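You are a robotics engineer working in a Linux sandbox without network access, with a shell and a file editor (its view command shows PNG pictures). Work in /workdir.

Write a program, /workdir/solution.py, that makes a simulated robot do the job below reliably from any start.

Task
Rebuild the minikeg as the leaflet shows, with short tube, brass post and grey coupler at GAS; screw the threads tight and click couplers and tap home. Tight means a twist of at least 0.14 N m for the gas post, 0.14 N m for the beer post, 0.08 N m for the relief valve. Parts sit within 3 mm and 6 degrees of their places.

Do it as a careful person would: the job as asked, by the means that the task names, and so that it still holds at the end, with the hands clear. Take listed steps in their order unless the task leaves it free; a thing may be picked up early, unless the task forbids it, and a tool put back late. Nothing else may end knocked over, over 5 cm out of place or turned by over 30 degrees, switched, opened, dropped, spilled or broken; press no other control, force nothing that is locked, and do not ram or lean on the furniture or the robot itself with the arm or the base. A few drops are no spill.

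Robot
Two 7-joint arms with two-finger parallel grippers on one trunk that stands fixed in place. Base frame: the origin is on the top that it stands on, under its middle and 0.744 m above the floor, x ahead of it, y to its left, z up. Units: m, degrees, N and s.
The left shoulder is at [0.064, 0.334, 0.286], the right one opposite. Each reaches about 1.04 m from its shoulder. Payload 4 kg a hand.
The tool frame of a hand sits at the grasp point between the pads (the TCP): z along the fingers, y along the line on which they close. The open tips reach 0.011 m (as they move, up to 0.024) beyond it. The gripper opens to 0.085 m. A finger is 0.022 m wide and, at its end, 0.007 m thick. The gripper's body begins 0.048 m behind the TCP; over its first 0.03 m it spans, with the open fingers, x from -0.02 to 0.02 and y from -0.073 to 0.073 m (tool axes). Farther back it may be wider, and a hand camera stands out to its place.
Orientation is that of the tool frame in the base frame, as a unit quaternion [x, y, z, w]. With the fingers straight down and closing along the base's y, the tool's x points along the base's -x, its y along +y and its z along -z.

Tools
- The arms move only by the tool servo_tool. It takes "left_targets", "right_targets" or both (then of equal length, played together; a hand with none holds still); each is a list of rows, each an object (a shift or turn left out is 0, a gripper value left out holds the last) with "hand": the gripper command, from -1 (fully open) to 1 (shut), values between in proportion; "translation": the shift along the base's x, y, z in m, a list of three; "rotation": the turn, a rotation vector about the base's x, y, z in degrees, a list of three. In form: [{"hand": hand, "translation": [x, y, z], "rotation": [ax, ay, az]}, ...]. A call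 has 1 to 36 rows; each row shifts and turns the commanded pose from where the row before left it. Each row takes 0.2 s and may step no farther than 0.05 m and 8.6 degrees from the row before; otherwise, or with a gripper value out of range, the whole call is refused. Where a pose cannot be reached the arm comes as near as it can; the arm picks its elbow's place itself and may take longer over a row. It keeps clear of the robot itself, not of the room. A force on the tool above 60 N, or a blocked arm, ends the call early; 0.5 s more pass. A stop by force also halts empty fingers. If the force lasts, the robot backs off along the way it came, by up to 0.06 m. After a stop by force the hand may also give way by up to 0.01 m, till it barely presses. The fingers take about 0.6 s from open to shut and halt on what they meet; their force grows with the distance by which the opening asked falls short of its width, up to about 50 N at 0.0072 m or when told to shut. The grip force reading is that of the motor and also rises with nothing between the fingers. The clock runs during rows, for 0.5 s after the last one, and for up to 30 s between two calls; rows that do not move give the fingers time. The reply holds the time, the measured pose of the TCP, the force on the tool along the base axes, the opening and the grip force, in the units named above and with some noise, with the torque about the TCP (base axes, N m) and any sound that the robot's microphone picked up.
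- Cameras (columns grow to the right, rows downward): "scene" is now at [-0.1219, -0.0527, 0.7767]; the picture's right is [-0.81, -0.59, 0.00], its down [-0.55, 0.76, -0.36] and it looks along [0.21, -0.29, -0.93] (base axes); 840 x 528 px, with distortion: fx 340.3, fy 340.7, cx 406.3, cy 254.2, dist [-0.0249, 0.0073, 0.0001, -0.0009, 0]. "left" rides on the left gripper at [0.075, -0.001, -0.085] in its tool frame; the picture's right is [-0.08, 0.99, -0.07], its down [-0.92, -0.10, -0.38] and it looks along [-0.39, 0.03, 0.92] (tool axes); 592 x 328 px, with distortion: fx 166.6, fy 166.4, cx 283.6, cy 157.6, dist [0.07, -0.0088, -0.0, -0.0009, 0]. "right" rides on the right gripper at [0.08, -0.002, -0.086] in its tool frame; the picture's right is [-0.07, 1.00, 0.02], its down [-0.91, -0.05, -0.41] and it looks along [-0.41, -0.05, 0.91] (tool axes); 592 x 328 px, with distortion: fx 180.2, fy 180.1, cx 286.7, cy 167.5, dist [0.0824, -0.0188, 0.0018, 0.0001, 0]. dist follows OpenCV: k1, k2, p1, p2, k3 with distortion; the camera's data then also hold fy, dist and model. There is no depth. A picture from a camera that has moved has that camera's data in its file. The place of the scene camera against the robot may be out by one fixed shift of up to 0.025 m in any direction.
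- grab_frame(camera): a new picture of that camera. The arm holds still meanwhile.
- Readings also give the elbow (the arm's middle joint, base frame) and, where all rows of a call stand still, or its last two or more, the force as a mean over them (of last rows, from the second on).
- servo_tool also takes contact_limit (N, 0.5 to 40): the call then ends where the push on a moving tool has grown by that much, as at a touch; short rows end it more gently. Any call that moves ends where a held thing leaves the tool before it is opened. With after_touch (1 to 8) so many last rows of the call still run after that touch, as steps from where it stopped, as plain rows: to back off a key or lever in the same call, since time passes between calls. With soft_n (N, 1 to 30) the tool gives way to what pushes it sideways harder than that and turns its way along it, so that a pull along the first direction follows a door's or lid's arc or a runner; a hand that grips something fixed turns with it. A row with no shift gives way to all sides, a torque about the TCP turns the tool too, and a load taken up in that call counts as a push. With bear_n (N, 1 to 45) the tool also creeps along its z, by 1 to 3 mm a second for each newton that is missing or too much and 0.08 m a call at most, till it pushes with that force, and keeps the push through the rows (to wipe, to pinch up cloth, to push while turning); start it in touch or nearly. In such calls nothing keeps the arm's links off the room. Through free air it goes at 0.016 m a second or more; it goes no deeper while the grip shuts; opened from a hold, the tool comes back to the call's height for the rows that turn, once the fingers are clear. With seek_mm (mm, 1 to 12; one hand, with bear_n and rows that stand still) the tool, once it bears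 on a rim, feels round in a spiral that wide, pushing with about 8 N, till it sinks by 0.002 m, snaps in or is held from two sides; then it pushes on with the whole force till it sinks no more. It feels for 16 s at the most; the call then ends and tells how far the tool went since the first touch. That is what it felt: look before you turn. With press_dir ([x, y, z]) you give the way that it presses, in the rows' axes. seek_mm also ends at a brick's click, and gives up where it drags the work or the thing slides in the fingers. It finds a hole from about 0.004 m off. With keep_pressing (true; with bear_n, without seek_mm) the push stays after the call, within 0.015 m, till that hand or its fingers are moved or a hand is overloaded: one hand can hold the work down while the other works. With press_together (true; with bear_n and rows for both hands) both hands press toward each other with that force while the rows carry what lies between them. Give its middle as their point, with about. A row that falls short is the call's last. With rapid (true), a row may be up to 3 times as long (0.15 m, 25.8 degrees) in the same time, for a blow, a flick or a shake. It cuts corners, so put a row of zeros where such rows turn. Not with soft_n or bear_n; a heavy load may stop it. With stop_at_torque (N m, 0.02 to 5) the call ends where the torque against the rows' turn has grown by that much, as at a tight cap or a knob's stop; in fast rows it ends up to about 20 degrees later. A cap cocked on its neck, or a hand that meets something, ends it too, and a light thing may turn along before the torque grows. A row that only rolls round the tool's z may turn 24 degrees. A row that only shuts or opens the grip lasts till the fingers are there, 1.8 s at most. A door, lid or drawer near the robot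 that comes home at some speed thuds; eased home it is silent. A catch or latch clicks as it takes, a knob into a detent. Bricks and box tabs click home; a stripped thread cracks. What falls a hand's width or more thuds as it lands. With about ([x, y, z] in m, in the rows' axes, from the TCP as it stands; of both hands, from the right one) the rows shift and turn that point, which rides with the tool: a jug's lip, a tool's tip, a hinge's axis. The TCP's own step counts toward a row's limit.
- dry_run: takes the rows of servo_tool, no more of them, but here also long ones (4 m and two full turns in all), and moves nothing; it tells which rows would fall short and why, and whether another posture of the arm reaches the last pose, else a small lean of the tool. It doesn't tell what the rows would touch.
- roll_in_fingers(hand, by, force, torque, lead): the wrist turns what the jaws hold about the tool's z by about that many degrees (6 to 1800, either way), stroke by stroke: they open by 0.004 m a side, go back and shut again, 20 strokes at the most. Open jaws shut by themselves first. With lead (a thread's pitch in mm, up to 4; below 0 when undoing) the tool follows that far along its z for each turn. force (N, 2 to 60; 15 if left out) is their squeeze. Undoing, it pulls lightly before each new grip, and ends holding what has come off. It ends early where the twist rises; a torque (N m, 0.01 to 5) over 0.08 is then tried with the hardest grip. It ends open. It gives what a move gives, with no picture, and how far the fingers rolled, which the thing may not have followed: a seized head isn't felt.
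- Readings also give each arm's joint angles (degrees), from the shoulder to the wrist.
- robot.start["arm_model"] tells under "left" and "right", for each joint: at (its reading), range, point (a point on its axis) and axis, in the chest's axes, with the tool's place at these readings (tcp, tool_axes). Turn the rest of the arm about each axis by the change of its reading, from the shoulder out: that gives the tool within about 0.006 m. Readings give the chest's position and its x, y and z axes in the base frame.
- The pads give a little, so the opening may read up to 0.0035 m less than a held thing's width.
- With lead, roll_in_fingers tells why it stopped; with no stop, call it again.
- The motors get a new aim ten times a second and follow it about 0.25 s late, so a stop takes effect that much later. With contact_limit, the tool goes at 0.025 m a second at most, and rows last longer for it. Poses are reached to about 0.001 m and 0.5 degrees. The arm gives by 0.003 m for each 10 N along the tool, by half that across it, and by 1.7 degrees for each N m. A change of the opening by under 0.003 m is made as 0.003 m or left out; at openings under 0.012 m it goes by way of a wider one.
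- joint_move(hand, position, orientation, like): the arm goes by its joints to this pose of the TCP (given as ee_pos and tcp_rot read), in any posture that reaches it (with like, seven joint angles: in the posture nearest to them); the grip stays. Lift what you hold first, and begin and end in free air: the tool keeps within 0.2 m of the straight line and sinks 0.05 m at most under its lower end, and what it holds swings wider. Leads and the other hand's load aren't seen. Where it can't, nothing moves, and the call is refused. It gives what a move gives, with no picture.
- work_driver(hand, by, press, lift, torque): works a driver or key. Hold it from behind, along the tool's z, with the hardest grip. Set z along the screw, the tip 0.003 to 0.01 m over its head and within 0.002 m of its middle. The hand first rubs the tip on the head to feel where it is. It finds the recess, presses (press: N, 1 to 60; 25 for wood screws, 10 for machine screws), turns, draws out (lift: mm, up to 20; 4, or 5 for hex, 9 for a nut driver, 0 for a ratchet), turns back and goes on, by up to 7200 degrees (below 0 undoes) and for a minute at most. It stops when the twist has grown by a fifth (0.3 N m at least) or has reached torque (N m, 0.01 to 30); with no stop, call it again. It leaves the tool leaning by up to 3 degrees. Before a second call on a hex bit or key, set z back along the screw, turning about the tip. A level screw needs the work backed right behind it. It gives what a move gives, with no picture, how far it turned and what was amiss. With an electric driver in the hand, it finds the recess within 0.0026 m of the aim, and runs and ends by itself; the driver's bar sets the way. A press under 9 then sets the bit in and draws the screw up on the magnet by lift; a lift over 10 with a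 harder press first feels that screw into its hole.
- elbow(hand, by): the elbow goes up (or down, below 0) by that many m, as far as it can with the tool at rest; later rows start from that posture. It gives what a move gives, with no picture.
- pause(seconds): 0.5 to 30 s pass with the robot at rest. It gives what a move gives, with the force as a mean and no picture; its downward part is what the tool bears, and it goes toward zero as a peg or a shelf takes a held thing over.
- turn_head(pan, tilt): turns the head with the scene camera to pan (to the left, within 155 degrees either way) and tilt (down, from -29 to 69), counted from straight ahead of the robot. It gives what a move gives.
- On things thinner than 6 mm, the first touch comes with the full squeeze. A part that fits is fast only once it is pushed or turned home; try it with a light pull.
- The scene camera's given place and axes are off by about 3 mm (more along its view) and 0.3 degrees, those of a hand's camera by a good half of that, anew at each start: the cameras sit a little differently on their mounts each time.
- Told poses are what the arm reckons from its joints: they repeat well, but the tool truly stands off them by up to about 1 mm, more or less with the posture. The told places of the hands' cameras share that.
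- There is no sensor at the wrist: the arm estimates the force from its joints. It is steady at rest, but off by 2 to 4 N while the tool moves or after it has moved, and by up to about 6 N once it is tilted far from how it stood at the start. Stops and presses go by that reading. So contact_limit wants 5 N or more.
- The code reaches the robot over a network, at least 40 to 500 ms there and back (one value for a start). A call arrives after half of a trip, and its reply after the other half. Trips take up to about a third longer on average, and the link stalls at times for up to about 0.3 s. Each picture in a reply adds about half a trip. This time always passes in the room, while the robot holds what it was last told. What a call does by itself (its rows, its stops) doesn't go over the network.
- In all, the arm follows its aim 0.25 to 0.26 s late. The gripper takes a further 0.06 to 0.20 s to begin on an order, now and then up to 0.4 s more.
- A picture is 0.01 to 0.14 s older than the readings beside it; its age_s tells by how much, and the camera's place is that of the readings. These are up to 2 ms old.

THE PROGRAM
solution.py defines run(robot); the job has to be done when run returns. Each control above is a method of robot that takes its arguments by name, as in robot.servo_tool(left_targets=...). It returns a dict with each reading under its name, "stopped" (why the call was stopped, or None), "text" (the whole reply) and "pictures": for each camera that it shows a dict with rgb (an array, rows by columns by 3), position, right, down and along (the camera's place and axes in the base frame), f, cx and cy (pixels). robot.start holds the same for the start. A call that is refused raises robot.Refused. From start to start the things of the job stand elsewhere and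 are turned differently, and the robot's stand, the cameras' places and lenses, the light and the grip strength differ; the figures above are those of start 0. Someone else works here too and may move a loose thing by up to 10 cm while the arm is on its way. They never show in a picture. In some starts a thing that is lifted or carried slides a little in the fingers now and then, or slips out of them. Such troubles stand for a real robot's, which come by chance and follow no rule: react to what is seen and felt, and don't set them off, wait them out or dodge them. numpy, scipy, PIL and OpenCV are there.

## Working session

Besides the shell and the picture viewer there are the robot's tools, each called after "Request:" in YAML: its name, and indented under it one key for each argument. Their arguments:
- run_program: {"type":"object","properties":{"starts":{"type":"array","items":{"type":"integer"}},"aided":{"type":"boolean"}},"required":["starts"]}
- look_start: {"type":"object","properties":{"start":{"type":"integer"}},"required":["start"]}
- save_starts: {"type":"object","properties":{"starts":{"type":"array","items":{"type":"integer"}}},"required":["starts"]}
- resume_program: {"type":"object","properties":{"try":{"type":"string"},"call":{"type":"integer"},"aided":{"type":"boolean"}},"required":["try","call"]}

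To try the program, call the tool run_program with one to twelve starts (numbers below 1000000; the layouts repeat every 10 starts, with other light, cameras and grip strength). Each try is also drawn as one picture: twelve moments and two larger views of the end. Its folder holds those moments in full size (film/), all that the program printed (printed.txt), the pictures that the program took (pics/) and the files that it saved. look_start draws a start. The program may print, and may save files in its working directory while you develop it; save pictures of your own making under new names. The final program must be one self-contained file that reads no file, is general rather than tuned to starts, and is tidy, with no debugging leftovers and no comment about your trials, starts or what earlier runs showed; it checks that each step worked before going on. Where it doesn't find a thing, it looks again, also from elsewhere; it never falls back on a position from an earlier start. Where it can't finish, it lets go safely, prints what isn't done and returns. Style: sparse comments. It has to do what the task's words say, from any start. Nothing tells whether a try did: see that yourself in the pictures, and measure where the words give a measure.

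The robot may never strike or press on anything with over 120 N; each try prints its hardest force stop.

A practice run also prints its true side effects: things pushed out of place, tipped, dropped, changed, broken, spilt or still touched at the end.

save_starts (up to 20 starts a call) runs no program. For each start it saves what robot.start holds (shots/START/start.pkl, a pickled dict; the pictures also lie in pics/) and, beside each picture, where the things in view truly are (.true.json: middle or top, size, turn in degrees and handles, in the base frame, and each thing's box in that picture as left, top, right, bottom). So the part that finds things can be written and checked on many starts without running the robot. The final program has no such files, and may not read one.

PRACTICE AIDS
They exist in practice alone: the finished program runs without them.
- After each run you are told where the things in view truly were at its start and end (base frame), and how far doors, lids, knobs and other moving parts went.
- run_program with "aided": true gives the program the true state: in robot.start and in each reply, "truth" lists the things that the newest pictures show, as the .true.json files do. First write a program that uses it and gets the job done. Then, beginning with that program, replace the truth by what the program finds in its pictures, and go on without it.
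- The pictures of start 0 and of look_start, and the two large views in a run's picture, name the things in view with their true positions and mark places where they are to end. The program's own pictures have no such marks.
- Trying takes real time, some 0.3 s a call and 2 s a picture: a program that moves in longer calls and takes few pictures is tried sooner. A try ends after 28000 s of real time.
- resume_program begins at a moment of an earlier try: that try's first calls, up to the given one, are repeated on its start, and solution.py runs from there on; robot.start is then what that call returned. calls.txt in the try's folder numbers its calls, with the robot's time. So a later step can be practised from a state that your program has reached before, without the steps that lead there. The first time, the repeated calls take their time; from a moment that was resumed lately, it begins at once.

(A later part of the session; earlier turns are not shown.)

```bash
cd /workdir && cat src/40_motion.py; cat src/log.py
```

```text
# ---------------------------------------------------------------- the robot

def tip_reach(opening):
    """How far the fingertips stand beyond the TCP."""
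    return -0.0327 + np.sqrt(0.05715 ** 2 - (opening / 2 - 0.0057) ** 2)


def hand_balls(opening):
    """Balls (x, y, z, radius) that cover the hand; the first PAD_BALLS of them are the pads."""
    half, tip = opening / 2, tip_reach(opening)
    pads = [(x, s * (half + 0.0035), tip - z, 0.0045) for s in (-1, 1) for x in (-0.007, 0.007) for z in (0.005, 0.017, 0.029)]
    near, far = np.array([half + 0.012, tip - 0.05]), np.array([0.046 + 0.13 * opening, -0.062 - 0.17 * opening])
    links = [(0, s * y, z, 0.021) for s in (-1, 1) for y, z in np.linspace(near, far, 3)]
    body = [(0, -0.02, -0.07, 0.026), (0, 0.02, -0.07, 0.026), (-0.044, 0, -0.094, 0.021), (0.08, 0, -0.095, 0.031)]
    body += [(0.062, y, -0.152, 0.027) for y in (-0.03, 0, 0.03)] + [(0, 0, -z, 0.045) for z in (0.122, 0.16, 0.2, 0.24)]
    return np.array(pads + links + body)


PAD_BALLS, WIDE, LIGHT_GIVE = 12, 0.085, 1.2 * MM


def part_balls(kind):
    """Balls that cover a part, in its own frame."""
    balls = []
    for solid in SHAPES[kind]:
        if solid.paint != 'hole':
            axis = solid.normals[-1]
            along = (solid.corners - solid.middle) @ axis
            radius = np.linalg.norm(solid.corners - solid.middle - along[:, None] * axis, axis=1).max()
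            inset = min(radius, np.ptp(along) / 2)
            for s in np.linspace(along.min() + inset, along.max() - inset, int(np.ptp(along) / 0.015) + 1):
                balls.append([*(solid.middle + s * axis), radius])
    return np.array(balls)


@dataclass
class Obstacle:
    """A box, or a cylinder round its z, with its middle at T."""
    T: np.ndarray
    half: np.ndarray
    round: bool = False

    def distance(self, points):
        local = np.abs((points - self.T[:3, 3]) @ self.T[:3, :3])
        x, y, z = np.moveaxis(local, -1, 0)
        over = [np.hypot(x, y) - self.half[0]] if self.round else [x - self.half[0], y - self.half[1]]
        over = np.array(over + [z - self.half[2]])
        return np.sqrt((np.maximum(over, 0) ** 2).sum(0)) + np.minimum(over.max(0), 0)

    def hides(self, eye, points):
        """Whether the obstacle stands between the eye and each point."""
        start, ends = apply(inverse(self.T), eye), apply(inverse(self.T), points)
        rate = ends - start + 1e-12
        a, b = (-self.half - start) / rate, (self.half - start) / rate
        enter, leave = np.minimum(a, b), np.maximum(a, b)
        if self.round:
            square = (rate[..., :2] ** 2).sum(-1)
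            middle = -(rate[..., :2] @ start[:2]) / square
            chord = middle ** 2 - (start[:2] @ start[:2] - self.half[0] ** 2) / square
            chord = np.where(chord > 0, np.sqrt(np.abs(chord)), -9)
            enter[..., :2], leave[..., :2] = (middle - chord)[..., None], (middle + chord)[..., None]
        return np.maximum(enter.max(-1), 0) < np.minimum(leave.min(-1), 1)


def column(foot, radius, height):
    return Obstacle(pose(np.add(foot, height / 2 * UP)), np.array([radius, radius, height / 2]), True)


def rod(a, b, radius):
    axis = unit(b - a)
    across = np.cross(UP, axis)
    T = pose((a + b) / 2, unit(across + 1e-9) * np.arccos(np.clip(axis[2], -1, 1)))
    return Obstacle(T, np.array([radius, radius, np.linalg.norm(b - a) / 2]), True)


def finger_boxes(tool, opening):
    """Boxes round what a hand's camera sees of its own gripper."""
    half, tip = opening / 2, tip_reach(opening)
    boxes = [Obstacle(pose([0, 0, -0.078]), np.array([0.022, 0.05, 0.033]))]
    for s in (-1, 1):
        near, far = np.array([0, s * (half + 0.012), tip - 0.04]), np.array([0, s * (0.032 + 0.13 * opening), -0.075])
        link = pose((near + far) / 2) @ spin('x', -np.degrees(np.arctan2(*(near - far)[1:])))
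        boxes += [Obstacle(pose([0, s * (half + 0.0035), tip - 0.025]), np.array([0.012, 0.0047, 0.025])),
                  Obstacle(pose([0, s * (half + 0.011), tip - 0.03]), np.array([0.009, 0.007, 0.026])),
                  Obstacle(link, np.array([0.021, 0.017, np.linalg.norm(near - far) / 2 + 0.008]))]
    return [Obstacle(tool @ b.T, b.half) for b in boxes]


MAST = [column([0, 0, 0], 0.055, 0.12), Obstacle(pose([-0.005, 0, 0.14]), np.array([0.075, 0.04, 0.08])),
        rod(np.array([0, 0, 0.15]), np.array([-0.15, 0, 0.72]), 0.028), column([-0.14, 0, 0.68], 0.13, 0.25)]


class Link:
    """The robot's controls, their newest readings, and how many push fits have been heard to click and not to pop."""

    def __init__(self, robot):
        self.robot = robot
        self.readings = dict(robot.start)
        self.knocks = self.clicks = 0

    def call(self, control, **arguments):
        try:
            reply = getattr(self.robot, control)(**arguments)
        except self.robot.Refused as refusal:
            raise Refusal(f'{control} was refused: {refusal}')
        self.readings.update(reply)
        heard = str(reply.get('heard'))
        self.clicks += heard.count('snap') + heard.count('click') - heard.count('pop')
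        return reply


class Arm:
    """One arm: its readings, its kinematics and its plain moves. The aim is the pose last commanded."""

    def __init__(self, link, name):
        self.link, self.name = link, name
        start = link.robot.start
        model = start['arm_model'][name]
        origin, axes = np.array(start['chest position']), np.array(start['chest axes']).T
        self.zero = np.radians(model['at'])
        self.low, self.high = np.radians(model['range']).T
        self.pivots = origin + np.array(model['point']) @ axes.T
        self.axes = unit(np.array(model['axis']) @ axes.T)
        self.tcp, self.tool_axes = origin + axes @ model['tcp'], axes @ np.array(model['tool_axes']).T
        self.base = self.pivots[0] * [1, 1, 0]
        self.rest = self.base + [0.17, 0.29 * np.sign(self.base[1]), 0.36]
        self.plate = Obstacle(pose(self.base), np.array([0.054, 0.054, 0.02]))
        self.camera_fix = np.eye(4)
        self.aim, self.load = self.tool, None

    def reading(self, what):
        return np.array(self.link.readings[f'{self.name}_{what}'], float)

    @property
    def tool(self):
        T = pose(self.reading('ee_pos'))
        T[:3, :3] = Rotation.from_quat(self.reading('tcp_rot')).as_matrix()
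        return T

    @property
    def joints(self):
        return np.radians(self.reading('joint angles'))

    @property
    def opening(self):
        return float(self.reading('gripper_width'))

    @property
    def force(self):
        return np.linalg.norm(self.reading('ft_force'))

    def forward(self, q):
        """For each posture: the tool's pose, and a point on and the direction of each joint's axis."""
        change = np.atleast_2d(q) - self.zero
        R, t = np.tile(np.eye(3), (len(change), 1, 1)), np.zeros((len(change), 3))
        pivots, axes = [], []
        for pivot, axis, angle in zip(self.pivots, self.axes, change.T[:, :, None, None]):
            pivots.append(R @ pivot + t)
            axes.append(R @ axis)
            K = np.cross(np.eye(3), axis)
            R = R @ (np.eye(3) + np.sin(angle) * K + (1 - np.cos(angle)) * (K @ K))
            t = pivots[-1] - R @ pivot
        T = np.tile(np.eye(4), (len(change), 1, 1))
        T[:, :3, :3], T[:, :3, 3] = R @ self.tool_axes, R @ self.tcp + t
        return T, np.stack(pivots, 1), np.stack(axes, 1)

    def solve(self, goals, q, rounds=14):
        """Postures for tool poses, from the seeds q whose third joint is kept; also whether each is valid."""
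        q = np.array(q, float)
        for _ in range(rounds):
            T, pivots, axes = self.forward(q)
            turn = Rotation.from_matrix(goals[:, :3, :3] @ T[:, :3, :3].transpose(0, 2, 1)).as_rotvec()
            error = np.hstack([goals[:, :3, 3] - T[:, :3, 3], 0.3 * turn])
            J = np.concatenate([np.cross(axes, T[:, None, :3, 3] - pivots), 0.3 * axes], 2)
            J[:, 2] = 0
            step = (J @ np.linalg.solve(J.transpose(0, 2, 1) @ J + 5e-5 * np.eye(6), error[..., None]))[..., 0]
            q += step / np.maximum(1, np.abs(step).max(1, keepdims=True) / 0.7)
        q = (q + np.pi) % (2 * np.pi) - np.pi
        margin = np.radians([8, 5, 8, 1.2, 8, 4, 7])
        within = ((q > self.low + margin) & (q < self.high - margin)).all(1) & (q[:, 3] > np.radians(13))
        return q, within & (np.linalg.norm(error, axis=1) < 0.001)

    def seeds(self, goals, swivel):
        """Elbow-up postures close to those for the tool poses."""
        wrist = goals[:, :3, 3] - 0.31 * goals[:, :3, 2] - self.pivots[1]
        ahead = np.cross(self.axes[1], UP)
        out = np.hypot(wrist[:, 0], wrist[:, 1])
        span = np.clip(np.hypot(out, wrist[:, 2]), 0.2, 0.73)
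        q = np.zeros((len(goals), 7))
        q[:, 0] = self.zero[0] + self.axes[0, 2] * (np.arctan2(wrist[:, 1], wrist[:, 0]) - np.arctan2(ahead[1], ahead[0]))
        q[:, 1] = np.arctan2(out, wrist[:, 2]) - np.arccos((0.421 ** 2 + span ** 2 - 0.314 ** 2) / (2 * 0.421 * span))
        q[:, 3] = np.pi - np.arccos((0.421 ** 2 + 0.314 ** 2 - span ** 2) / (2 * 0.421 * 0.314))
        q[:, 2] = swivel
        T, _, axes = self.forward(q)
        bend = np.cross(T[:, :3, 2], goals[:, :3, 2])
        q[:, 4] = angle_about(axes[:, 4], axes[:, 5], bend)
        q[:, 5] = np.clip(np.arctan2(np.linalg.norm(bend, axis=1), (T[:, :3, 2] * goals[:, :3, 2]).sum(1)), 0.3, 2.2)
        T, _, axes = self.forward(q)
        q[:, 6] = angle_about(axes[:, 6], T[:, :3, 1], goals[:, :3, 1])
        return q

    def balls(self, q, opening, load=None):
        """Centres and radii of balls that cover pads, hand, load, forearm and upper arm, in this order."""
        T, pivots, _ = self.forward(q)
        hand = hand_balls(opening)
        if load is not None:
            carried = part_balls(load.kind)
            hand = np.vstack([hand, np.column_stack([apply(load.T, carried[:, :3]), carried[:, 3]])])
        centres = [hand[:, :3] @ T[:, :3, :3].transpose(0, 2, 1) + T[:, None, :3, 3]]
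        for a, b, count in ((5, 3, 6), (3, 1, 7)):
            share = np.arange(count)[:, None] / count
            centres.append(pivots[:, None, a] * (1 - share) + pivots[:, None, b] * share)
        return np.concatenate(centres, 1), np.concatenate([hand[:, 3], np.full(6, 0.055), np.full(7, 0.062)])

    def limbs(self):
        """The arm as it stands now, as obstacles."""
        T, pivots, _ = self.forward(self.joints)
        T, pivots = T[0], pivots[0]
        beyond = [(a - 0.05 * unit(b - a), b + 0.05 * unit(b - a)) for a, b in (pivots[[1, 3]], pivots[[3, 5]])]
        return [column(self.base, 0.05, 0.33), rod(*beyond[0], 0.06), rod(*beyond[1], 0.055),
                rod(apply(T, [0, 0, -0.35]), apply(T, [0, 0, -0.1]), 0.05),
                Obstacle(T @ pose([0.02, 0, -0.07]), np.array([0.08, 0.075, 0.1]))]

    def command(self, control, aim, **arguments):
        """Runs a move. A stop that it did not ask for is trouble, and a third knock ends the job."""
        stopped = self.link.call(control, **arguments)['stopped']
        self.aim = self.tool if stopped else aim
        if stopped and 'left the tool' in stopped:
            raise Trouble('it has slipped out of the hand')
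        if stopped and not {'contact_limit', 'stop_at_torque'} & set(arguments):
            self.link.knocks += 1
            raise (Impasse if self.link.knocks > 2 else Trouble)(stopped)
        return not stopped

    def slide(self, goal, step=0.04, **options):
        """Straight move of the tool; tells whether it ran to its end."""
        shift, turn = goal[:3, 3] - self.aim[:3, 3], np.degrees(turn_between(self.aim, goal))
        count = int(np.clip(np.ceil(max(np.linalg.norm(shift) / step, np.linalg.norm(turn) / 8)), 1, 36))
        rows = [{'translation': (shift / count).tolist(), 'rotation': (turn / count).tolist()}] * count
        return self.command('servo_tool', goal, **{f'{self.name}_targets': rows}, **options)

    def miss(self, goal):
        """Distance from a pose, with a turn counted at a lever of 0.1 m."""
        return np.linalg.norm(goal[:3, 3] - self.tool[:3, 3]) + 0.1 * np.linalg.norm(turn_between(self.tool, goal))

    def settle(self, goal):
        """Straight move through free air, checked at its end."""
        for _ in range(2):
            self.slide(goal, 0.015)
            if self.miss(goal) < 2.5 * MM:
                return
            self.aim = self.tool
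        raise Trouble('the hand does not get to its place')

    def feel(self, goal):
        """Slow, straight move; tells whether it got there, and backs off from a touch."""
        back = self.aim[:3, 3] - goal[:3, 3]
        if np.linalg.norm(back) < 0.1 * MM or self.slide(goal, 0.006, contact_limit=10):
            return True
        self.slide(pose(0.012 * unit(back)) @ self.aim)
        self.aim = self.tool
        return False

    @property
    def give(self):
        """How far the tool is held above its aim."""
        return self.tool[2, 3] - self.aim[2, 3]

    def lower(self, depth, give=LIGHT_GIVE):
        """Lowers the tool in small steps, by that depth at most, till it rests on something; tells whether it does."""
        end = self.aim[2, 3] - depth
        while self.give < give:
            if self.aim[2, 3] < end + 0.1 * MM:
                return False
            self.slide(raised(self.aim, max(end - self.aim[2, 3], -2 * MM)))
        self.ease_off()
        return True

    def ease_off(self):
        self.slide(raised(self.aim, self.give - 0.3 * MM), 1.5 * MM)

    def rise(self, height):
        self.slide(raised(self.aim, height), 0.02)

    def set_opening(self, opening):
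        rows = [{'hand': float(np.clip(1 - opening / 0.0425, -1, 1))}]
        self.command('servo_tool', self.aim, **{f'{self.name}_targets': rows})

    def roll(self, degrees, torque, lead):
        """Grips, rolls clockwise and opens; gives the reason for a stop."""
        stopped = self.link.call('roll_in_fingers', hand=self.name, by=degrees, torque=torque, lead=lead)['stopped']
        self.aim = self.tool
        return stopped or ''

    def swing(self, q, splits=2):
        """Move by the joints to a posture, in halves where the robot finds no way in one."""
        goal = self.forward(q)[0][0]
        try:
            self.command('joint_move', goal, hand=self.name, position=goal[:3, 3].tolist(), like=np.degrees(q).tolist(),
                         orientation=Rotation.from_matrix(goal[:3, :3]).as_quat().tolist())
        except Refusal:
            if not splits:
                raise
            for posture in ((self.joints + q) / 2, q):
                self.swing(posture, splits - 1)


@dataclass
class Approach:
    """A way to a tool pose: the posture at a hover above it, and the posture at the pose."""
    arm: Arm
    index: int
    goal: np.ndarray
    hover: np.ndarray
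    posture: np.ndarray
    cost: float


class Planner:
    """Finds postures and paths that keep an arm clear of what is known to be in the room."""

    def __init__(self, arms, scene):
        self.arms, self.scene = arms, scene
        self.random = np.random.default_rng(0)

    def other(self, arm):
        return self.arms[1 - self.arms.index(arm)]

    def gaps(self, points, skip, more=()):
        """Distance from each point to the table or the nearest thing on it."""
        gaps = points[..., 2] - self.scene.table_z
        low, high = points.reshape(-1, 3).min(0, initial=9), points.reshape(-1, 3).max(0, initial=-9)
        for obstacle in [*self.scene.obstacles(skip), *MAST, *more]:
            if obstacle.distance((low + high) / 2) < np.linalg.norm(high - low) / 2 + 0.1:
                gaps = np.minimum(gaps, obstacle.distance(points))
        return gaps

    def hand_fits(self, goals, opening, skip=()):
        """Whether there is room for the hand alone at each tool pose."""
        balls = hand_balls(opening)
        centres = balls[:, :3] @ goals[..., :3, :3].swapaxes(-1, -2) + goals[..., None, :3, 3]
        return (self.gaps(centres, skip) > balls[:, 3]).all(-1)

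    def clearance(self, arm, q, opening, load=None, skip=(), moving=False):
        """For each posture, the smallest gap at the pads and load, and the smallest gap elsewhere."""
        centres, radii = arm.balls(q, opening, load)
        hand = len(radii) - 13
        gaps = self.gaps(centres, skip, self.other(arm).limbs()[:None if moving else 1])
        gaps[:, :hand + 1] = np.minimum(gaps[:, :hand + 1], column(arm.base, 0.06, 0.34).distance(centres[:, :hand + 1]))
        upper = np.linalg.norm(centres[:, :hand, None] - centres[:, None, -7:], axis=-1).min(2) - 0.062
        gaps[:, :hand] = np.minimum(gaps[:, :hand], upper)
        gaps -= radii
        fine = np.r_[:PAD_BALLS, len(hand_balls(opening)):hand]
        return gaps[:, fine].min(1), np.delete(gaps[:, :-2], fine, 1).min(1)

    def approaches(self, arm, goals, opening, lift, load=None, skip=()):
        """Ways to those of the tool poses that the arm can reach straight down from a hover, best first."""
        goals = np.reshape(goals, (-1, 4, 4))
        swivels = np.radians([0, 30, -30, 65, -65])
        near = np.flatnonzero(np.linalg.norm(goals[:, :3, 3] - 0.31 * goals[:, :3, 2] - arm.pivots[1], axis=1) < 0.75)
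        near = near[self.hand_fits(goals[near], opening, skip)]
        index, swivel = np.tile(near, len(swivels)), np.repeat(swivels, len(near))
        if not len(index):
            return []
        q, ok = arm.solve(goals[index], arm.seeds(goals[index], swivel))
        index, q = index[ok], q[ok]
        if not len(index):
            return []
        hover, ok = arm.solve(pose(lift * UP) @ goals[index], q, 7)
        ok &= (np.abs(hover - q).max(1) < 1.0) & (np.minimum(q[:, 5], hover[:, 5]) > np.radians(10))
        index, q, hover = index[ok], q[ok], hover[ok]
        if not len(index):
            return []
        steps = np.linspace(0, 1, 2 + int(lift / 0.03))[:, None, None] if lift else np.zeros((1, 1, 1))
        fine, wide = self.clearance(arm, (q + steps * (hover - q)).reshape(-1, 7), opening, None, skip)
        fine, wide = fine.reshape(len(steps), -1).min(0), wide.reshape(len(steps), -1).min(0)
        ok = (fine > 0) & (wide > 0.002) if lift else (fine > 0.018) & (wide > 0.008)
        if load is not None:
            ok &= self.clearance(arm, hover, opening, load, skip)[0] > 0.003
        to_limit = np.degrees(np.minimum(np.minimum(q, hover) - arm.low, arm.high - np.maximum(q, hover)))
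        cost = (0.25 * np.abs(hover - arm.joints).max(1) + 0.5 * np.abs(q[:, 2]) + (np.clip(1 - to_limit / 25, 0, 1) ** 2).sum(1)
                + 3 * np.clip(1 - wide / 0.03, 0, 1) ** 2 + np.clip(1 - q[:, 5] / 0.5, 0, 1))
        order = [i for i in np.argsort(cost) if ok[i]]
        best = {index[i]: i for i in reversed(order)}
        return [Approach(arm, index[i], goals[index[i]], hover[i], q[i], cost[i]) for i in order if best[index[i]] == i]

    def detours(self, arm, start, goal, count):
        """Postures over those given and between them, with the hand higher."""
        shares = np.r_[[0] * 3, [1] * 3, [0.5] * 3, np.clip(self.random.uniform(-0.3, 1.3, count), 0, 1)][:, None]
        shifts = np.vstack([np.outer([0.05, 0.12, 0.2] * 3, UP), self.random.uniform([-0.15, -0.15, 0.03], [0.15, 0.15, 0.35], (count, 3))])
        seeds = start + shares * (goal - start)
        poses, (first, last) = arm.forward(seeds)[0], arm.forward([start, goal])[0][:, :3, 3]
        poses[:, :3, 3] = first + shares * (last - first) + shifts
        found, ok = arm.solve(poses, seeds)
        return found[ok & (np.abs(found - seeds).max(1) < 2)]

    def route(self, arm, start, goal, opening, load, moving=False):
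        """Postures to pass on the way between two; a load stays over the table."""
        ends = np.array([start, goal])
        levers = np.array([0.6, 0.6, 0.3, 0.55, 0.25, 0.33, 0.1])

        def gaps(q):
            return np.minimum(*self.clearance(arm, q, opening, load, moving=moving))
        end_gaps, end_places = gaps(ends), arm.forward(ends)[0][:, :3, 3]

        def free(q, margin):
            places = arm.forward(q)[0][:, :3, 3]
            apart = np.linalg.norm(places[:, None] - end_places, axis=2)
            clear = gaps(q) > np.minimum(margin, (np.minimum(end_gaps, 0.02) - 0.003 + 0.2 * apart).min(1))
            inside = self.scene.inside_table
            return clear & (load is None or inside(places) > min(margin, inside(end_places).min() - 0.01))

        def joined(a, b, margin):
            return free(np.linspace(a, b, 8 + int(np.linalg.norm((a - b) * levers) / 0.015)), margin).all()

        if joined(*ends, 0.025):
            return ends
        for count, margin in ((12, 0.025), (40, 0.018), (70, 0.008)):
            vias = np.vstack([ends, self.detours(arm, *ends, count)])
            nodes = vias[free(vias, margin)]
            lengths = np.linalg.norm((nodes[:, None] - nodes) * levers, axis=2) + 0.08
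            for share in (0.5, 0.25, 0.75):
                a, b = np.nonzero(np.triu(np.isfinite(lengths)))
                blocked = ~free(nodes[a] + share * (nodes[b] - nodes[a]), margin)
                lengths[a[blocked], b[blocked]] = lengths[b[blocked], a[blocked]] = np.inf
            while (onward := dijkstra(lengths, indices=1, return_predecessors=True)[1])[0] >= 0:
                path = [0]
                while path[-1] != 1 and joined(nodes[path[-1]], nodes[onward[path[-1]]], margin):
                    path.append(onward[path[-1]])
                if path[-1] == 1:
                    return nodes[path]
                lengths[path[-1], onward[path[-1]]] = lengths[onward[path[-1]], path[-1]] = np.inf
        return []

    def travel(self, arm, goal):
        """Moves the arm to a posture, if a path leads there."""
        path = self.route(arm, arm.joints, goal, arm.opening, arm.load, moving=True)
        for a, b in zip(path, path[1:]):
            hops = int((np.abs(b - a) / np.r_[[0.8] * 6, 2]).max()) + 1
            for q in np.linspace(a, b, hops + 1)[1:]:
                if np.abs(q - arm.joints).max() > 0.005:
                    arm.swing(q)
        return len(path) > 0


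def from_above(at, direction):
    """Tool pose with the fingers down and the camera's side toward a direction in degrees."""
    return pose(at) @ spin('z', direction) @ spin('x', 180)


import pickle, time as _time, traceback as _tb
np.set_printoptions(precision=1, suppress=True, linewidth=200)
REC = dict(pics=[], tag=[], calls=[], n=0)
NAMES = {'short dip tube': 'short tube', 'long dip tube': 'long tube', 'keg tap': 'tap'}
_G = {}
import builtins as _b
def print(*a):
    if 'f' not in _G: _G['f'] = open('log.txt', 'w')
    _b.print(*a, file=_G['f'], flush=True)
    if str(a[0]).startswith(('Trouble', 'Stopped', 'END', 'The ')): _b.print(*a)
_call = Link.call
def _logged(self, control, **a):
    REC['n'] += 1; _G['link'] = self
    if self.readings['clock'] > _G.get('cap', 4500): raise SystemError('dev time cap')
    reply = _call(self, control, **a)
    REC['calls'].append((REC['n'], control, a, '/'.join(REC['tag']), {k: v for k, v in reply.items() if k not in ('pictures', 'text')}))
    if control == 'grab_frame':
        e = _G['eyes']; sc = e.scene
        REC['pics'].append(dict(camera=a['camera'], n=REC['n'], tag='/'.join(REC['tag']), truth=reply.get('truth'), read={k: v for k, v in self.readings.items() if k.endswith(('ee_pos', 'tcp_rot', 'width', 'angles', 'clock'))},
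            load={m.name: m.load and dict(vars(m.load)) for m in e.arms}, fix={m.name: m.camera_fix for m in e.arms}, scene=(sc.table_z, sc.table, sc.leaflet, None if sc.keg is None else sc.keg.copy()),
            blocks=[(b.T, b.half) for b in sc.blocks], loose=[(p.kind, p.T, p.buried) for p in sc.loose], fitted=[(STEPS.index(s), T) for s, T in sc.fitted.items()]))
        for m in e.arms:
            if m.load and m.name == a['camera'] and reply.get('truth'): print('      load truth', m.load.kind, 'pic', len(REC['pics']), 'open %.1f' % (m.opening * 1000), _against(m.load.kind, m.tool @ m.load.T, m.tool))
    extra = [l for l in reply.get('text', '').split('\n') if l and not l.startswith(('clock', 'left_', 'right_', 'chest ', 'head pan', 'left joints allow', 'right joints allow', 'stops so far', 'strokes'))]
    if control == 'roll_in_fingers':
        m = _G['eyes'].arms[a['hand'] == 'right']; _G['rolled'] = _G.get('rolled', 0) + reply.get('fingers rolled', 0)
        extra = [] if len(extra) == 1 and _G['rolled'] > 130 else extra + [f"sum {_G['rolled']} q7 {np.degrees(m.joints[6]):.0f} open {m.opening * 1000:.1f} at {m.tool[:3, 3] * 1000} F {m.reading('ft_force')}"]
    if extra and control != 'grab_frame': print('      [%d %s]' % (REC['n'], control), ' | '.join(extra)[:400])
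    return reply
Link.call = _logged
def _against(kind, T, frame=np.eye(4)):
    ts = [t for t in _G['link'].readings.get('truth') or [] if NAMES.get(t['name'], t['name']) == kind]
    if not ts: return ''
    c = apply(T, [{'gas coupler': 0.0095, 'tap': 0.02}.get(kind, 0), 0, LENGTH[kind] / 2]); t = min(ts, key=lambda t: np.linalg.norm(t['centre'] - c))
    yaw = ' yaw %.0f' % ((t['yaw'] - 90 - heading(T[:3, 0]) + 180) % 360 - 180) if kind in SPOUTED and T[2, 2] > .9 else ''
    return f"true-mine {frame[:3, :3].T @ (t['centre'] - c) * 1000} tilt {t['tilt']}/{degrees_between(T[:3, 2], UP):.0f}{yaw}"
def _wrap(cls, name, before=None, after=None):
    f = getattr(cls, name, None)
    if f is None: return
    def g(self, *a, **k):
        REC['tag'].append(name)
        if before: print('  ' * (len(REC['tag']) - 1) + f"{name} t={_G['link'].readings['clock']:.0f} n={REC['n']} pic={len(REC['pics'])}", before(self, *a))
        try: r = f(self, *a, **k)
        finally: REC['tag'].pop()
        if after: print('  ' * (len(REC['tag']) + 1) + name + ' ->', after(self, r, *a))
        return r
    setattr(cls, name, g)
_init = Eyes.__init__
def _eyes(self, link, *a): _G['eyes'] = self; _G['link'] = link; REC['start'] = dict(link.robot.start); _init(self, link, *a)
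Eyes.__init__ = _eyes
def _part(p): return f"{p.kind} {p.middle * 1000} tilt {degrees_between(p.T[:3, 2], UP):.0f} share {p.share:.2f} ev {p.evidence:.0f} {_against(p.kind, p.T)}"
def _ex0(s, site, kinds): _G['known'] = list(s.scene.loose); return f'{site.spot * 1000} {site.depth:.3f} promise {site.promise:.2f}'
def _delta(A, B): return f"{(B - A)[:3, 3] * 1000} {np.degrees(turn_between(A, B))}"
def _keg(s, T):
    t = [t for t in _G['link'].readings.get('truth') or [] if t['name'] == 'party minikeg']
    return f"{T[:3, 3] * 1000} {heading(T[:3, 0]):.1f} " + (f"true {t[0]['centre'][:2]} {t[0]['foot_top_z'][0]} {t[0]['yaw']}" if t else '')
def _c0(s, arm, part): _G['T'] = part.middle; return ''
def _s0(s, *a): _G['rolled'] = 0; return ''
def _l0(s, arm, *a): _G['L'] = arm.load.T; return ''
_wrap(Survey, 'calibrate', lambda s: '', lambda s, r: _keg(s, s.scene.keg) + ''.join(' ' + _delta(np.eye(4), m.camera_fix) for m in s.arms))
_wrap(Survey, 'touch', None, lambda s, r, tops: f'{r * 1000:.1f} seen {tops[0][2] * 1000:.1f}')
_wrap(Assembly, 'align', lambda s, seat: _against(seat.kind, seat.at(s.scene, seat.home)))
_wrap(Survey, 'search')
_wrap(Survey, 'busy_sites', lambda s, v, a: f'{a.spot * 1000} {a.radius} {s.missing()}', lambda s, r, *a: [round(float(q.promise), 2) for q in r])
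_wrap(Survey, 'examine', _ex0, lambda s, r, *a: r and _part(r))
_wrap(Survey, 'confirm', _c0, lambda s, r, arm, p: f"moved {(p.middle - _G['T']) * 1000} {_against(p.kind, p.T)}")
def _k0(s, v): _G['K'] = s.scene.keg
_sk = Survey.sight_keg
def _sight(s, v):
    K = s.scene.keg; r = _sk(s, v); print('      sight_keg', r, _delta(K, s.scene.keg) + ' %.2f %.0f' % support([v], s.scene.keg_solids(), s.scene.keg)); return r
Survey.sight_keg = _sight
_wrap(Survey, 'sag', None, lambda s, r, arm: '%.1f' % (r * 1000))
_wrap(Survey, 'shows_seated', None, lambda s, r, v, seat: f'{seat.kind} {seat.port} {r}')
_wrap(Survey, 'spout_error', None, lambda s, r, seat: f'{r:.1f} ' + _against(seat.kind, seat.at(s.scene, seat.home)))
_wrap(Survey, 'audit')
_wrap(Survey, 'follow_keg', lambda s: '', lambda s, r: _keg(s, s.scene.keg))
_low = Arm.lower
def _lower(m, *a):
    r = _low(m, *a)
    if m.load and 'insert' in REC['tag']: print('        lower', r, 'foot', (inverse(_G['eyes'].scene.keg) @ m.tool @ m.load.T)[:3, 3] * 1000, 'F', m.reading('ft_force'), 'n', REC['n'])
    return r
Arm.lower = _lower
_ease = Arm.ease_off
def _ease_off(m):
    if 'press' in REC['tag']: print('        pressed give %.1f' % (m.give * 1000), 'z %.1f' % (m.tool[2, 3] * 1000), 'F', m.reading('ft_force'))
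    _ease(m)
Arm.ease_off = _ease_off
_wrap(Assembly, 'insert')
_wrap(Assembly, 'press', lambda s, arm, *a: 'z %.1f' % (arm.tool[2, 3] * 1000))
_wrap(Eyes, 'sweep')
_wrap(Assembly, 'advance', lambda s, seat: f'{seat.kind} {seat.port}')
_wrap(Assembly, 'pick', lambda s, p, m: f'{p.kind} {m.way.arm.name} slant {m.grip.slant:.0f} open {m.grip.opening * 1000:.0f} q {np.degrees(m.way.posture).round()}')
_wrap(Assembly, 'set_down', lambda s, *a: '')
_wrap(Assembly, 'fit', lambda s, *a: '', lambda s, r, arm, seat: _against(seat.kind, seat.at(s.scene, seat.home)))
_wrap(Assembly, 'screw', _s0)
_wrap(Assembly, 'recover', lambda s, *a: '')
_run = run
def run(robot):
    t0 = _time.process_time()
    try: _run(robot)
    except Exception as e: print('CRASH', _tb.format_exc()); _b.print('CRASH', repr(e))
    finally:
        pickle.dump(REC, open('rec.pkl', 'wb')); import resource; print('END t=%.0f calls %d pics %d cpu %.0f rss %.0f' % (_G['link'].readings['clock'], REC['n'], len(REC['pics']), _time.process_time() - t0, resource.getrusage(0).ru_maxrss / 1024))
```

```bash
cd /workdir && cat t7.py t30.py; ls data; df -h /workdir | tail -1; sed -n 120,172p src/56_room.py
```

```text
from dev import *
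import time
L=[];out=[]
rng=np.random.default_rng(0)
for run in sets('016')[int(sys.argv[1])::2]:
    for kind,t,W,scene in load_closeups(run):
        z=scene.table_z
        c=np.array(t['centre']); blk=[b for b in scene.blocks if b.distance(np.array([*c[:2],z+.01]))<0 and t['tilt']<10]
        t0=time.time()
        if blk:
            slots=apply(blk[0].T,[[x,0,blk[0].half[2]] for x in (-.062,0,.062)]); spot=slots[flat_distance(slots,c).argmin()]
            G=recognise(W,stances(SHAPES,spot,2*blk[0].half[2]-.004),.005)
        else:
            spot=np.array([*(c[:2]+rng.uniform(-.012,.012,2)),z])
            for v in W: v.mask(scene.blocks, z+.015)
            G=recognise(W,stances([k for k in SHAPES if k not in ('tap','long tube')],spot),.028)
        g=G[0]
        oth=[h for h in G if h.kind!=g.kind or degrees_between(h.T[:3,2],g.T[:3,2])>30 or (g.kind in SPOUTED and degrees_between(h.T[:3,0],g.T[:3,0])>30)]
        print(run[-2:],f'{kind:12s}','' if kind==g.kind else g.kind.upper(),f'{g.share:.2f} {g.evidence:4.0f}',((g.middle-(spot if blk else c))*1000).round()[:2], round((heading(g.T[:3,0])-t['yaw']+270)%360-180) if kind=='tap' else '',[(h.kind,round(h.evidence)) for h in oth[:1]],{p:round(float(paint_margin(W,g,p)),1) for p in PAINTS if p in [s.paint for s in g.solids]},'%.0fs'%(time.time()-t0))
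        L+=[overlay(v,[(g.solids,g.T)],c,60,1.2,.8,run[-2:]+g.kind,flip=True) for v in W if blk]; out.append((run,kind,g.kind,g.T,g.buried,g.share))
cv2.imwrite(f'v/a{sys.argv[1]}.png',grid(L,12)); pickle.dump(out,open(f'fits{sys.argv[1]}.pkl','wb'))
import re,glob,collections,numpy as np
D=collections.defaultdict(list)
for f in glob.glob('data/02[0-9]_start*/log.txt')+glob.glob('data/019_start*/log.txt'):
    for l in open(f):
        m=re.search(r'examine -> (.*?) \[.*\] tilt (\d+) share (\S+) ev (\S+) true-mine \[(.*)\]',l)
        if m:
            d=np.linalg.norm(list(map(float,m[5].split()))); D[m[1],int(m[2])>45,d<6].append((float(m[3]),float(m[4])))
for k in sorted(D):
    a=np.array(D[k]); print(k,len(a),np.percentile(a[:,0],[0,10,50,100]).round(2),np.percentile(a[:,1],[0,10,50,100]).round())
013_start0
013_start1
013_start10
013_start13
013_start2
013_start3
013_start4
013_start5
013_start6
013_start7
013_start8
013_start9
016_start30
016_start31
016_start32
016_start33
016_start34
016_start35
016_start36
016_start37
016_start38
016_start39
017_start46
018_start40
018_start42
018_start44
018_start46
018_start48
019_start40
019_start41
019_start42
019_start44
019_start45
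019_start47
020_start40
020_start43
020_start44
020_start46
023_start43
023_start44
024_start41
024_start45
024_start47
024_start48
024_start49
024_start53
025_start60
025_start61
025_start62
025_start63
025_start64
025_start65
025_start66
025_start67
025_start68
025_start69
026_start70
026_start72
026_start73
026_start76
026_start79
/dev/vda        252G  8.0G   74G  10% /
    back, _, height = apply(spin('y', -30), [0, 0, 0.305])
    foot, top = line_maps(views, grid), line_maps(views, grid + height * UP)
    plate, on_table = np.array([0.193, 0.42]), scene.inside_table(grid) > 0.15

    def score_at(yaw):
        ridge = line_score(top, step, [[(back, -0.21), (back, 0.21)]], yaw)
        return (line_score(foot, step, np.array(rectangle(plate)) - [plate[0] / 2, 0], yaw) + cv2.dilate(ridge, np.ones((3, 3)))) * on_table
    yaws = [heading(scene.table[:3, 0]) + side + turn for side in (0, 180) for turn in np.arange(-10, 10.1, 1)]
    options = []
    for _, T in best_poses(grid, yaws, score_at, 2, 12):
        slid = [T @ pose([0, y, 0]) for y in np.arange(-0.06, 0.061, 0.004)]
        options.append((LEAFLET, max(slid, key=lambda T: best_shift(views, LEAFLET, T, disc(0.005, 0.004))[0])))
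    return likeliest(views, options, [0.005, 0.005, 0.0001, 1])[0][::2]


def find_blocks(views, scene):
    """The blocks in which parts may stand."""
    step = 0.0025
    grid = level_grid(scene.table[:3, 3], (0.45, 0.75), step)
    on_table = scene.inside_table(grid) > 0.03
    maps = {height: line_maps(views, grid + height * UP, 0.45) for height in set(BLOCKS[:, 2])}
    options = []
    for size in BLOCKS:
        solids = [box([*-size[:2] * 500, 0], [*size[:2] * 500, size[2] * 1000])]
        poses = best_poses(grid, range(0, 180, 2), lambda yaw: line_score(maps[size[2]], step, rectangle(size), yaw) * on_table, 4, 5)
        options += [(solids, T) for _, T in poses]
    blocks = []
    for share, solids, T in likeliest(views, options, [0.004, 0.004, 0.0005, 1.5]):
        half = np.ptp(solids[0].corners, axis=0) / 2
        spine = apply(T, np.linspace([-0.09, 0, 0.01], [0.09, 0, 0.01], 7))
        if share > 0.3 and all(block.distance(spine).min() > half[1] for block in blocks):
            blocks.append(Obstacle(raised(T, half[2]), half))
    return blocks[:2]


def busy_spots(views, scene, fixtures):
    """Places on the table, off the fixtures, where edges of all directions crowd in every view; the busiest first."""
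    step = 0.003
    grid = level_grid([*scene.table[:2, 3], scene.table_z + 0.015], (0.8, 0.8), step)
    total, count = np.zeros((2,) + grid.shape[:2], np.float32)
    clear = (scene.inside_table(grid) > 0.008) & np.all([o.distance(grid) > 0.008 for o in fixtures], 0)
    for view in views:
        seen = clear.copy()
        seen[clear] = view.shows(grid[clear], 0.42)
        if seen.any():
            strength = view.tensor[..., :1] + view.tensor[..., 2:]
            width = 0.008 * view.focal[0] / (view.eye[2] - scene.table_z)
            xx, xy, yy = sample(blur(view.tensor / (strength + 150), width), view.project(grid[seen])).T
            corners = (xx + yy) / 2 - 0.8 * np.hypot((xx - yy) / 2, xy) + 0.004
            total[seen] += np.log(np.maximum(corners / np.median(corners), 1))
            count += seen
    score = blur(total / (count + 1), 0.008 / step)
    return [(score[i], grid[i] - 0.015 * UP) for i in peaks(score, 5, 40) if score[i] > 0.3]
```

```bash
cd /workdir && python t30.py; grep -n "examine -> poppet" data/02[0-6]_start*/log.txt | awk '{print}' | grep -v "tilt 0 " | cut -c1-200
```

```text
('beer coupler', False, np.True_) 27 [0.64 0.67 0.72 0.81] [193. 213. 246. 277.]
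('beer coupler', True, np.False_) 1 [0.46 0.46 0.46 0.46] [40. 40. 40. 40.]
('beer coupler', True, np.True_) 45 [0.55 0.6  0.68 0.8 ] [113. 149. 209. 302.]
('beer post', False, np.True_) 26 [0.5  0.56 0.6  0.67] [126. 154. 180. 269.]
('beer post', True, np.True_) 48 [0.43 0.5  0.6  0.74] [101. 137. 209. 329.]
('gas coupler', False, np.True_) 29 [0.58 0.6  0.68 0.75] [186. 214. 267. 379.]
('gas coupler', True, np.False_) 1 [0.59 0.59 0.59 0.59] [136. 136. 136. 136.]
('gas coupler', True, np.True_) 44 [0.5  0.59 0.66 0.77] [104. 138. 260. 420.]
('gas post', False, np.True_) 26 [0.51 0.6  0.68 0.72] [170. 186. 221. 302.]
('gas post', True, np.True_) 40 [0.56 0.66 0.74 0.84] [127. 178. 266. 406.]
('long tube', False, np.True_) 30 [0.57 0.6  0.7  0.87] [ 76.  98. 136. 212.]
('long tube', True, np.False_) 9 [0.37 0.38 0.43 0.48] [ 38.  43.  53. 109.]
('long tube', True, np.True_) 4 [0.57 0.58 0.62 0.64] [43. 49. 65. 69.]
('poppet', False, np.True_) 52 [0.44 0.6  0.68 0.82] [ 42.  53.  73. 119.]
('poppet', True, np.False_) 12 [0.35 0.36 0.41 0.52] [ 40.  40.  51. 133.]
('poppet', True, np.True_) 20 [0.35 0.4  0.45 0.55] [ 44.  49.  60. 111.]
('relief valve', False, np.True_) 25 [0.65 0.66 0.69 0.78] [ 89.  98. 113. 154.]
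('relief valve', True, np.True_) 55 [0.55 0.59 0.66 0.77] [ 79.  92. 128. 178.]
('short tube', False, np.True_) 34 [0.46 0.58 0.67 0.89] [ 56.  66. 114. 178.]
('short tube', True, np.True_) 1 [0.44 0.44 0.44 0.44] [106. 106. 106. 106.]
('tap', False, np.True_) 28 [0.55 0.56 0.6  0.67] [122. 137. 176. 259.]
('tap', True, np.True_) 14 [0.47 0.47 0.52 0.64] [122. 134. 151. 236.]
data/020_start43/log.txt:33:    examine -> poppet [168.9 228.8   6.3] tilt 90 share 0.41 ev 40 true-mine [-6.9 -3.8 -1.3] tilt 90/90
data/023_start43/log.txt:26:    examine -> poppet [162.7 228.    6.3] tilt 90 share 0.36 ev 44 true-mine [-0.7 -3.  -1.3] tilt 90/90
data/024_start53/log.txt:32:    examine -> poppet [193.4 285.4   5.7] tilt 90 share 0.47 ev 99 true-mine [-0.4 -0.4 -0.7] tilt 90/90
data/025_start64/log.txt:187:      examine -> poppet [ 403.2 -578.7    1.6] tilt 90 share 0.55 ev 49 true-mine [2.8 0.7 0.4] tilt 90/90
data/025_start64/log.txt:202:      examine -> poppet [ 370.1 -516.1    1.7] tilt 90 share 0.45 ev 68 true-mine [1.9 1.1 0.3] tilt 90/90
data/025_start64/log.txt:214:      examine -> poppet [ 378.1 -508.9    1.8] tilt 90 share 0.47 ev 84 true-mine [0.9 0.9 0.2] tilt 90/90
data/025_start64/log.txt:240:      examine -> poppet [ 279.7 -302.9  143.7] tilt 90 share 0.40 ev 45 true-mine [-47.7  -8.1  17.3] tilt 33/90
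data/025_start64/log.txt:244:      examine -> poppet [ 198.1 -166.2    1.2] tilt 90 share 0.42 ev 65 true-mine [  33.9 -144.8  159.8] tilt 33/90
data/025_start64/log.txt:252:      examine -> poppet [ 198.4 -171.7    1.6] tilt 90 share 0.42 ev 64 true-mine [  33.6 -139.3  159.4] tilt 33/90
data/025_start64/log.txt:256:      examine -> poppet [ 174.7 -172.9    1.7] tilt 90 share 0.52 ev 133 true-mine [  57.3 -138.1  159.3] tilt 33/90
data/025_start64/log.txt:265:      examine -> poppet [ 351.4 -114.4    2.1] tilt 90 share 0.36 ev 58 true-mine [ -27.4 -126.6  162.9] tilt 0/90
data/025_start64/log.txt:280:      examine -> poppet [ 268.5 -283.8  143.7] tilt 90 share 0.39 ev 51 true-mine [-36.5 -27.2  17.3] tilt 33/90
data/025_start64/log.txt:290:      examine -> poppet [ 274.8 -297.4  143.8] tilt 90 share 0.41 ev 58 true-mine [-42.8 -13.6  17.2] tilt 33/90
data/025_start64/log.txt:298:      examine -> poppet [ 270.1 -283.6  143.7] tilt 90 share 0.51 ev 45 true-mine [-38.1 -27.4  17.3] tilt 33/90
data/025_start64/log.txt:306:      examine -> poppet [ 276.3 -298.3  143.8] tilt 90 share 0.38 ev 51 true-mine [-44.3 -12.7  17.2] tilt 33/90
data/025_start65/log.txt:151:      examine -> poppet [ 277.5 -499.3    4.5] tilt 90 share 0.40 ev 52 true-mine [-1.5  0.3 -0.5] tilt 90/90
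data/025_start67/log.txt:166:      examine -> poppet [ 346.1 -562.5    2.9] tilt 90 share 0.52 ev 45 true-mine [-1.1 -0.5  0.1] tilt 90/90
data/025_start67/log.txt:183:      examine -> poppet [ 281.1 -588.1    3. ] tilt 90 share 0.51 ev 69 true-mine [-1.1  0.1  0. ] tilt 90/90
data/025_start68/log.txt:174:      examine -> poppet [ 397.8 -376.4    3.5] tilt 90 share 0.41 ev 76 true-mine [ 0.2  0.4 -0.5] tilt 90/90
data/025_start68/log.txt:183:      examine -> poppet [ 416.8 -409.1    3.4] tilt 90 share 0.43 ev 86 true-mine [ 0.2  0.1 -0.4] tilt 90/90
data/026_start72/log.txt:132:      examine -> poppet [220.4  -9.8   2.4] tilt 90 share 0.40 ev 77 true-mine [ 0.6 -0.2 -0.4] tilt 90/90
data/026_start72/log.txt:176:      examine -> poppet [ 227.1 -182.8    2.2] tilt 90 share 0.52 ev 51 true-mine [ 3.9 -1.2 -0.2] tilt 90/90
data/026_start72/log.txt:186:      examine -> poppet [ 320.6 -129.6    2.5] tilt 90 share 0.45 ev 109 true-mine [ 0.4 -0.4 -1.5] tilt 90/90
data/026_start73/log.txt:49:    examine -> poppet [162.8 226.1   4.9] tilt 90 share 0.35 ev 58 true-mine [-0.8 -1.1  0.1] tilt 90/90
data/026_start73/log.txt:164:      examine -> poppet [ 274.9 -251.     4.6] tilt 90 share 0.35 ev 40 true-mine [-5.9 -5.   0.4] tilt 98/90
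data/026_start73/log.txt:193:      examine -> poppet [226.2 -60.9 147.2] tilt 90 share 0.55 ev 62 true-mine [-0.2  1.9  1.8] tilt 90/90
data/026_start73/log.txt:224:      examine -> poppet [224.6 -58.4 147.4] tilt 90 share 0.42 ev 49 true-mine [ 1.4 -0.6  1.6] tilt 90/90
data/026_start73/log.txt:234:      examine -> poppet [225.2 -59.  146.9] tilt 90 share 0.43 ev 55 true-mine [0.8 0.  2.1] tilt 90/90
data/026_start73/log.txt:246:      examine -> poppet [224.8 -59.  147.2] tilt 90 share 0.45 ev 56 true-mine [1.2 0.  1.8] tilt 90/90
data/026_start73/log.txt:258:      examine -> poppet [225.5 -59.2 146.9] tilt 90 share 0.43 ev 54 true-mine [0.5 0.2 2.1] tilt 90/90
data/026_start79/log.txt:155:      examine -> poppet [ 286.2 -143.6    2.1] tilt 90 share 0.41 ev 41 true-mine [-87.2 159.6  46.9] tilt 0/90
data/026_start79/log.txt:198:      examine -> poppet [ 345.  -642.1    2.2] tilt 90 share 0.50 ev 111 true-mine [-0.  -0.9 -1.2] tilt 90/90
```

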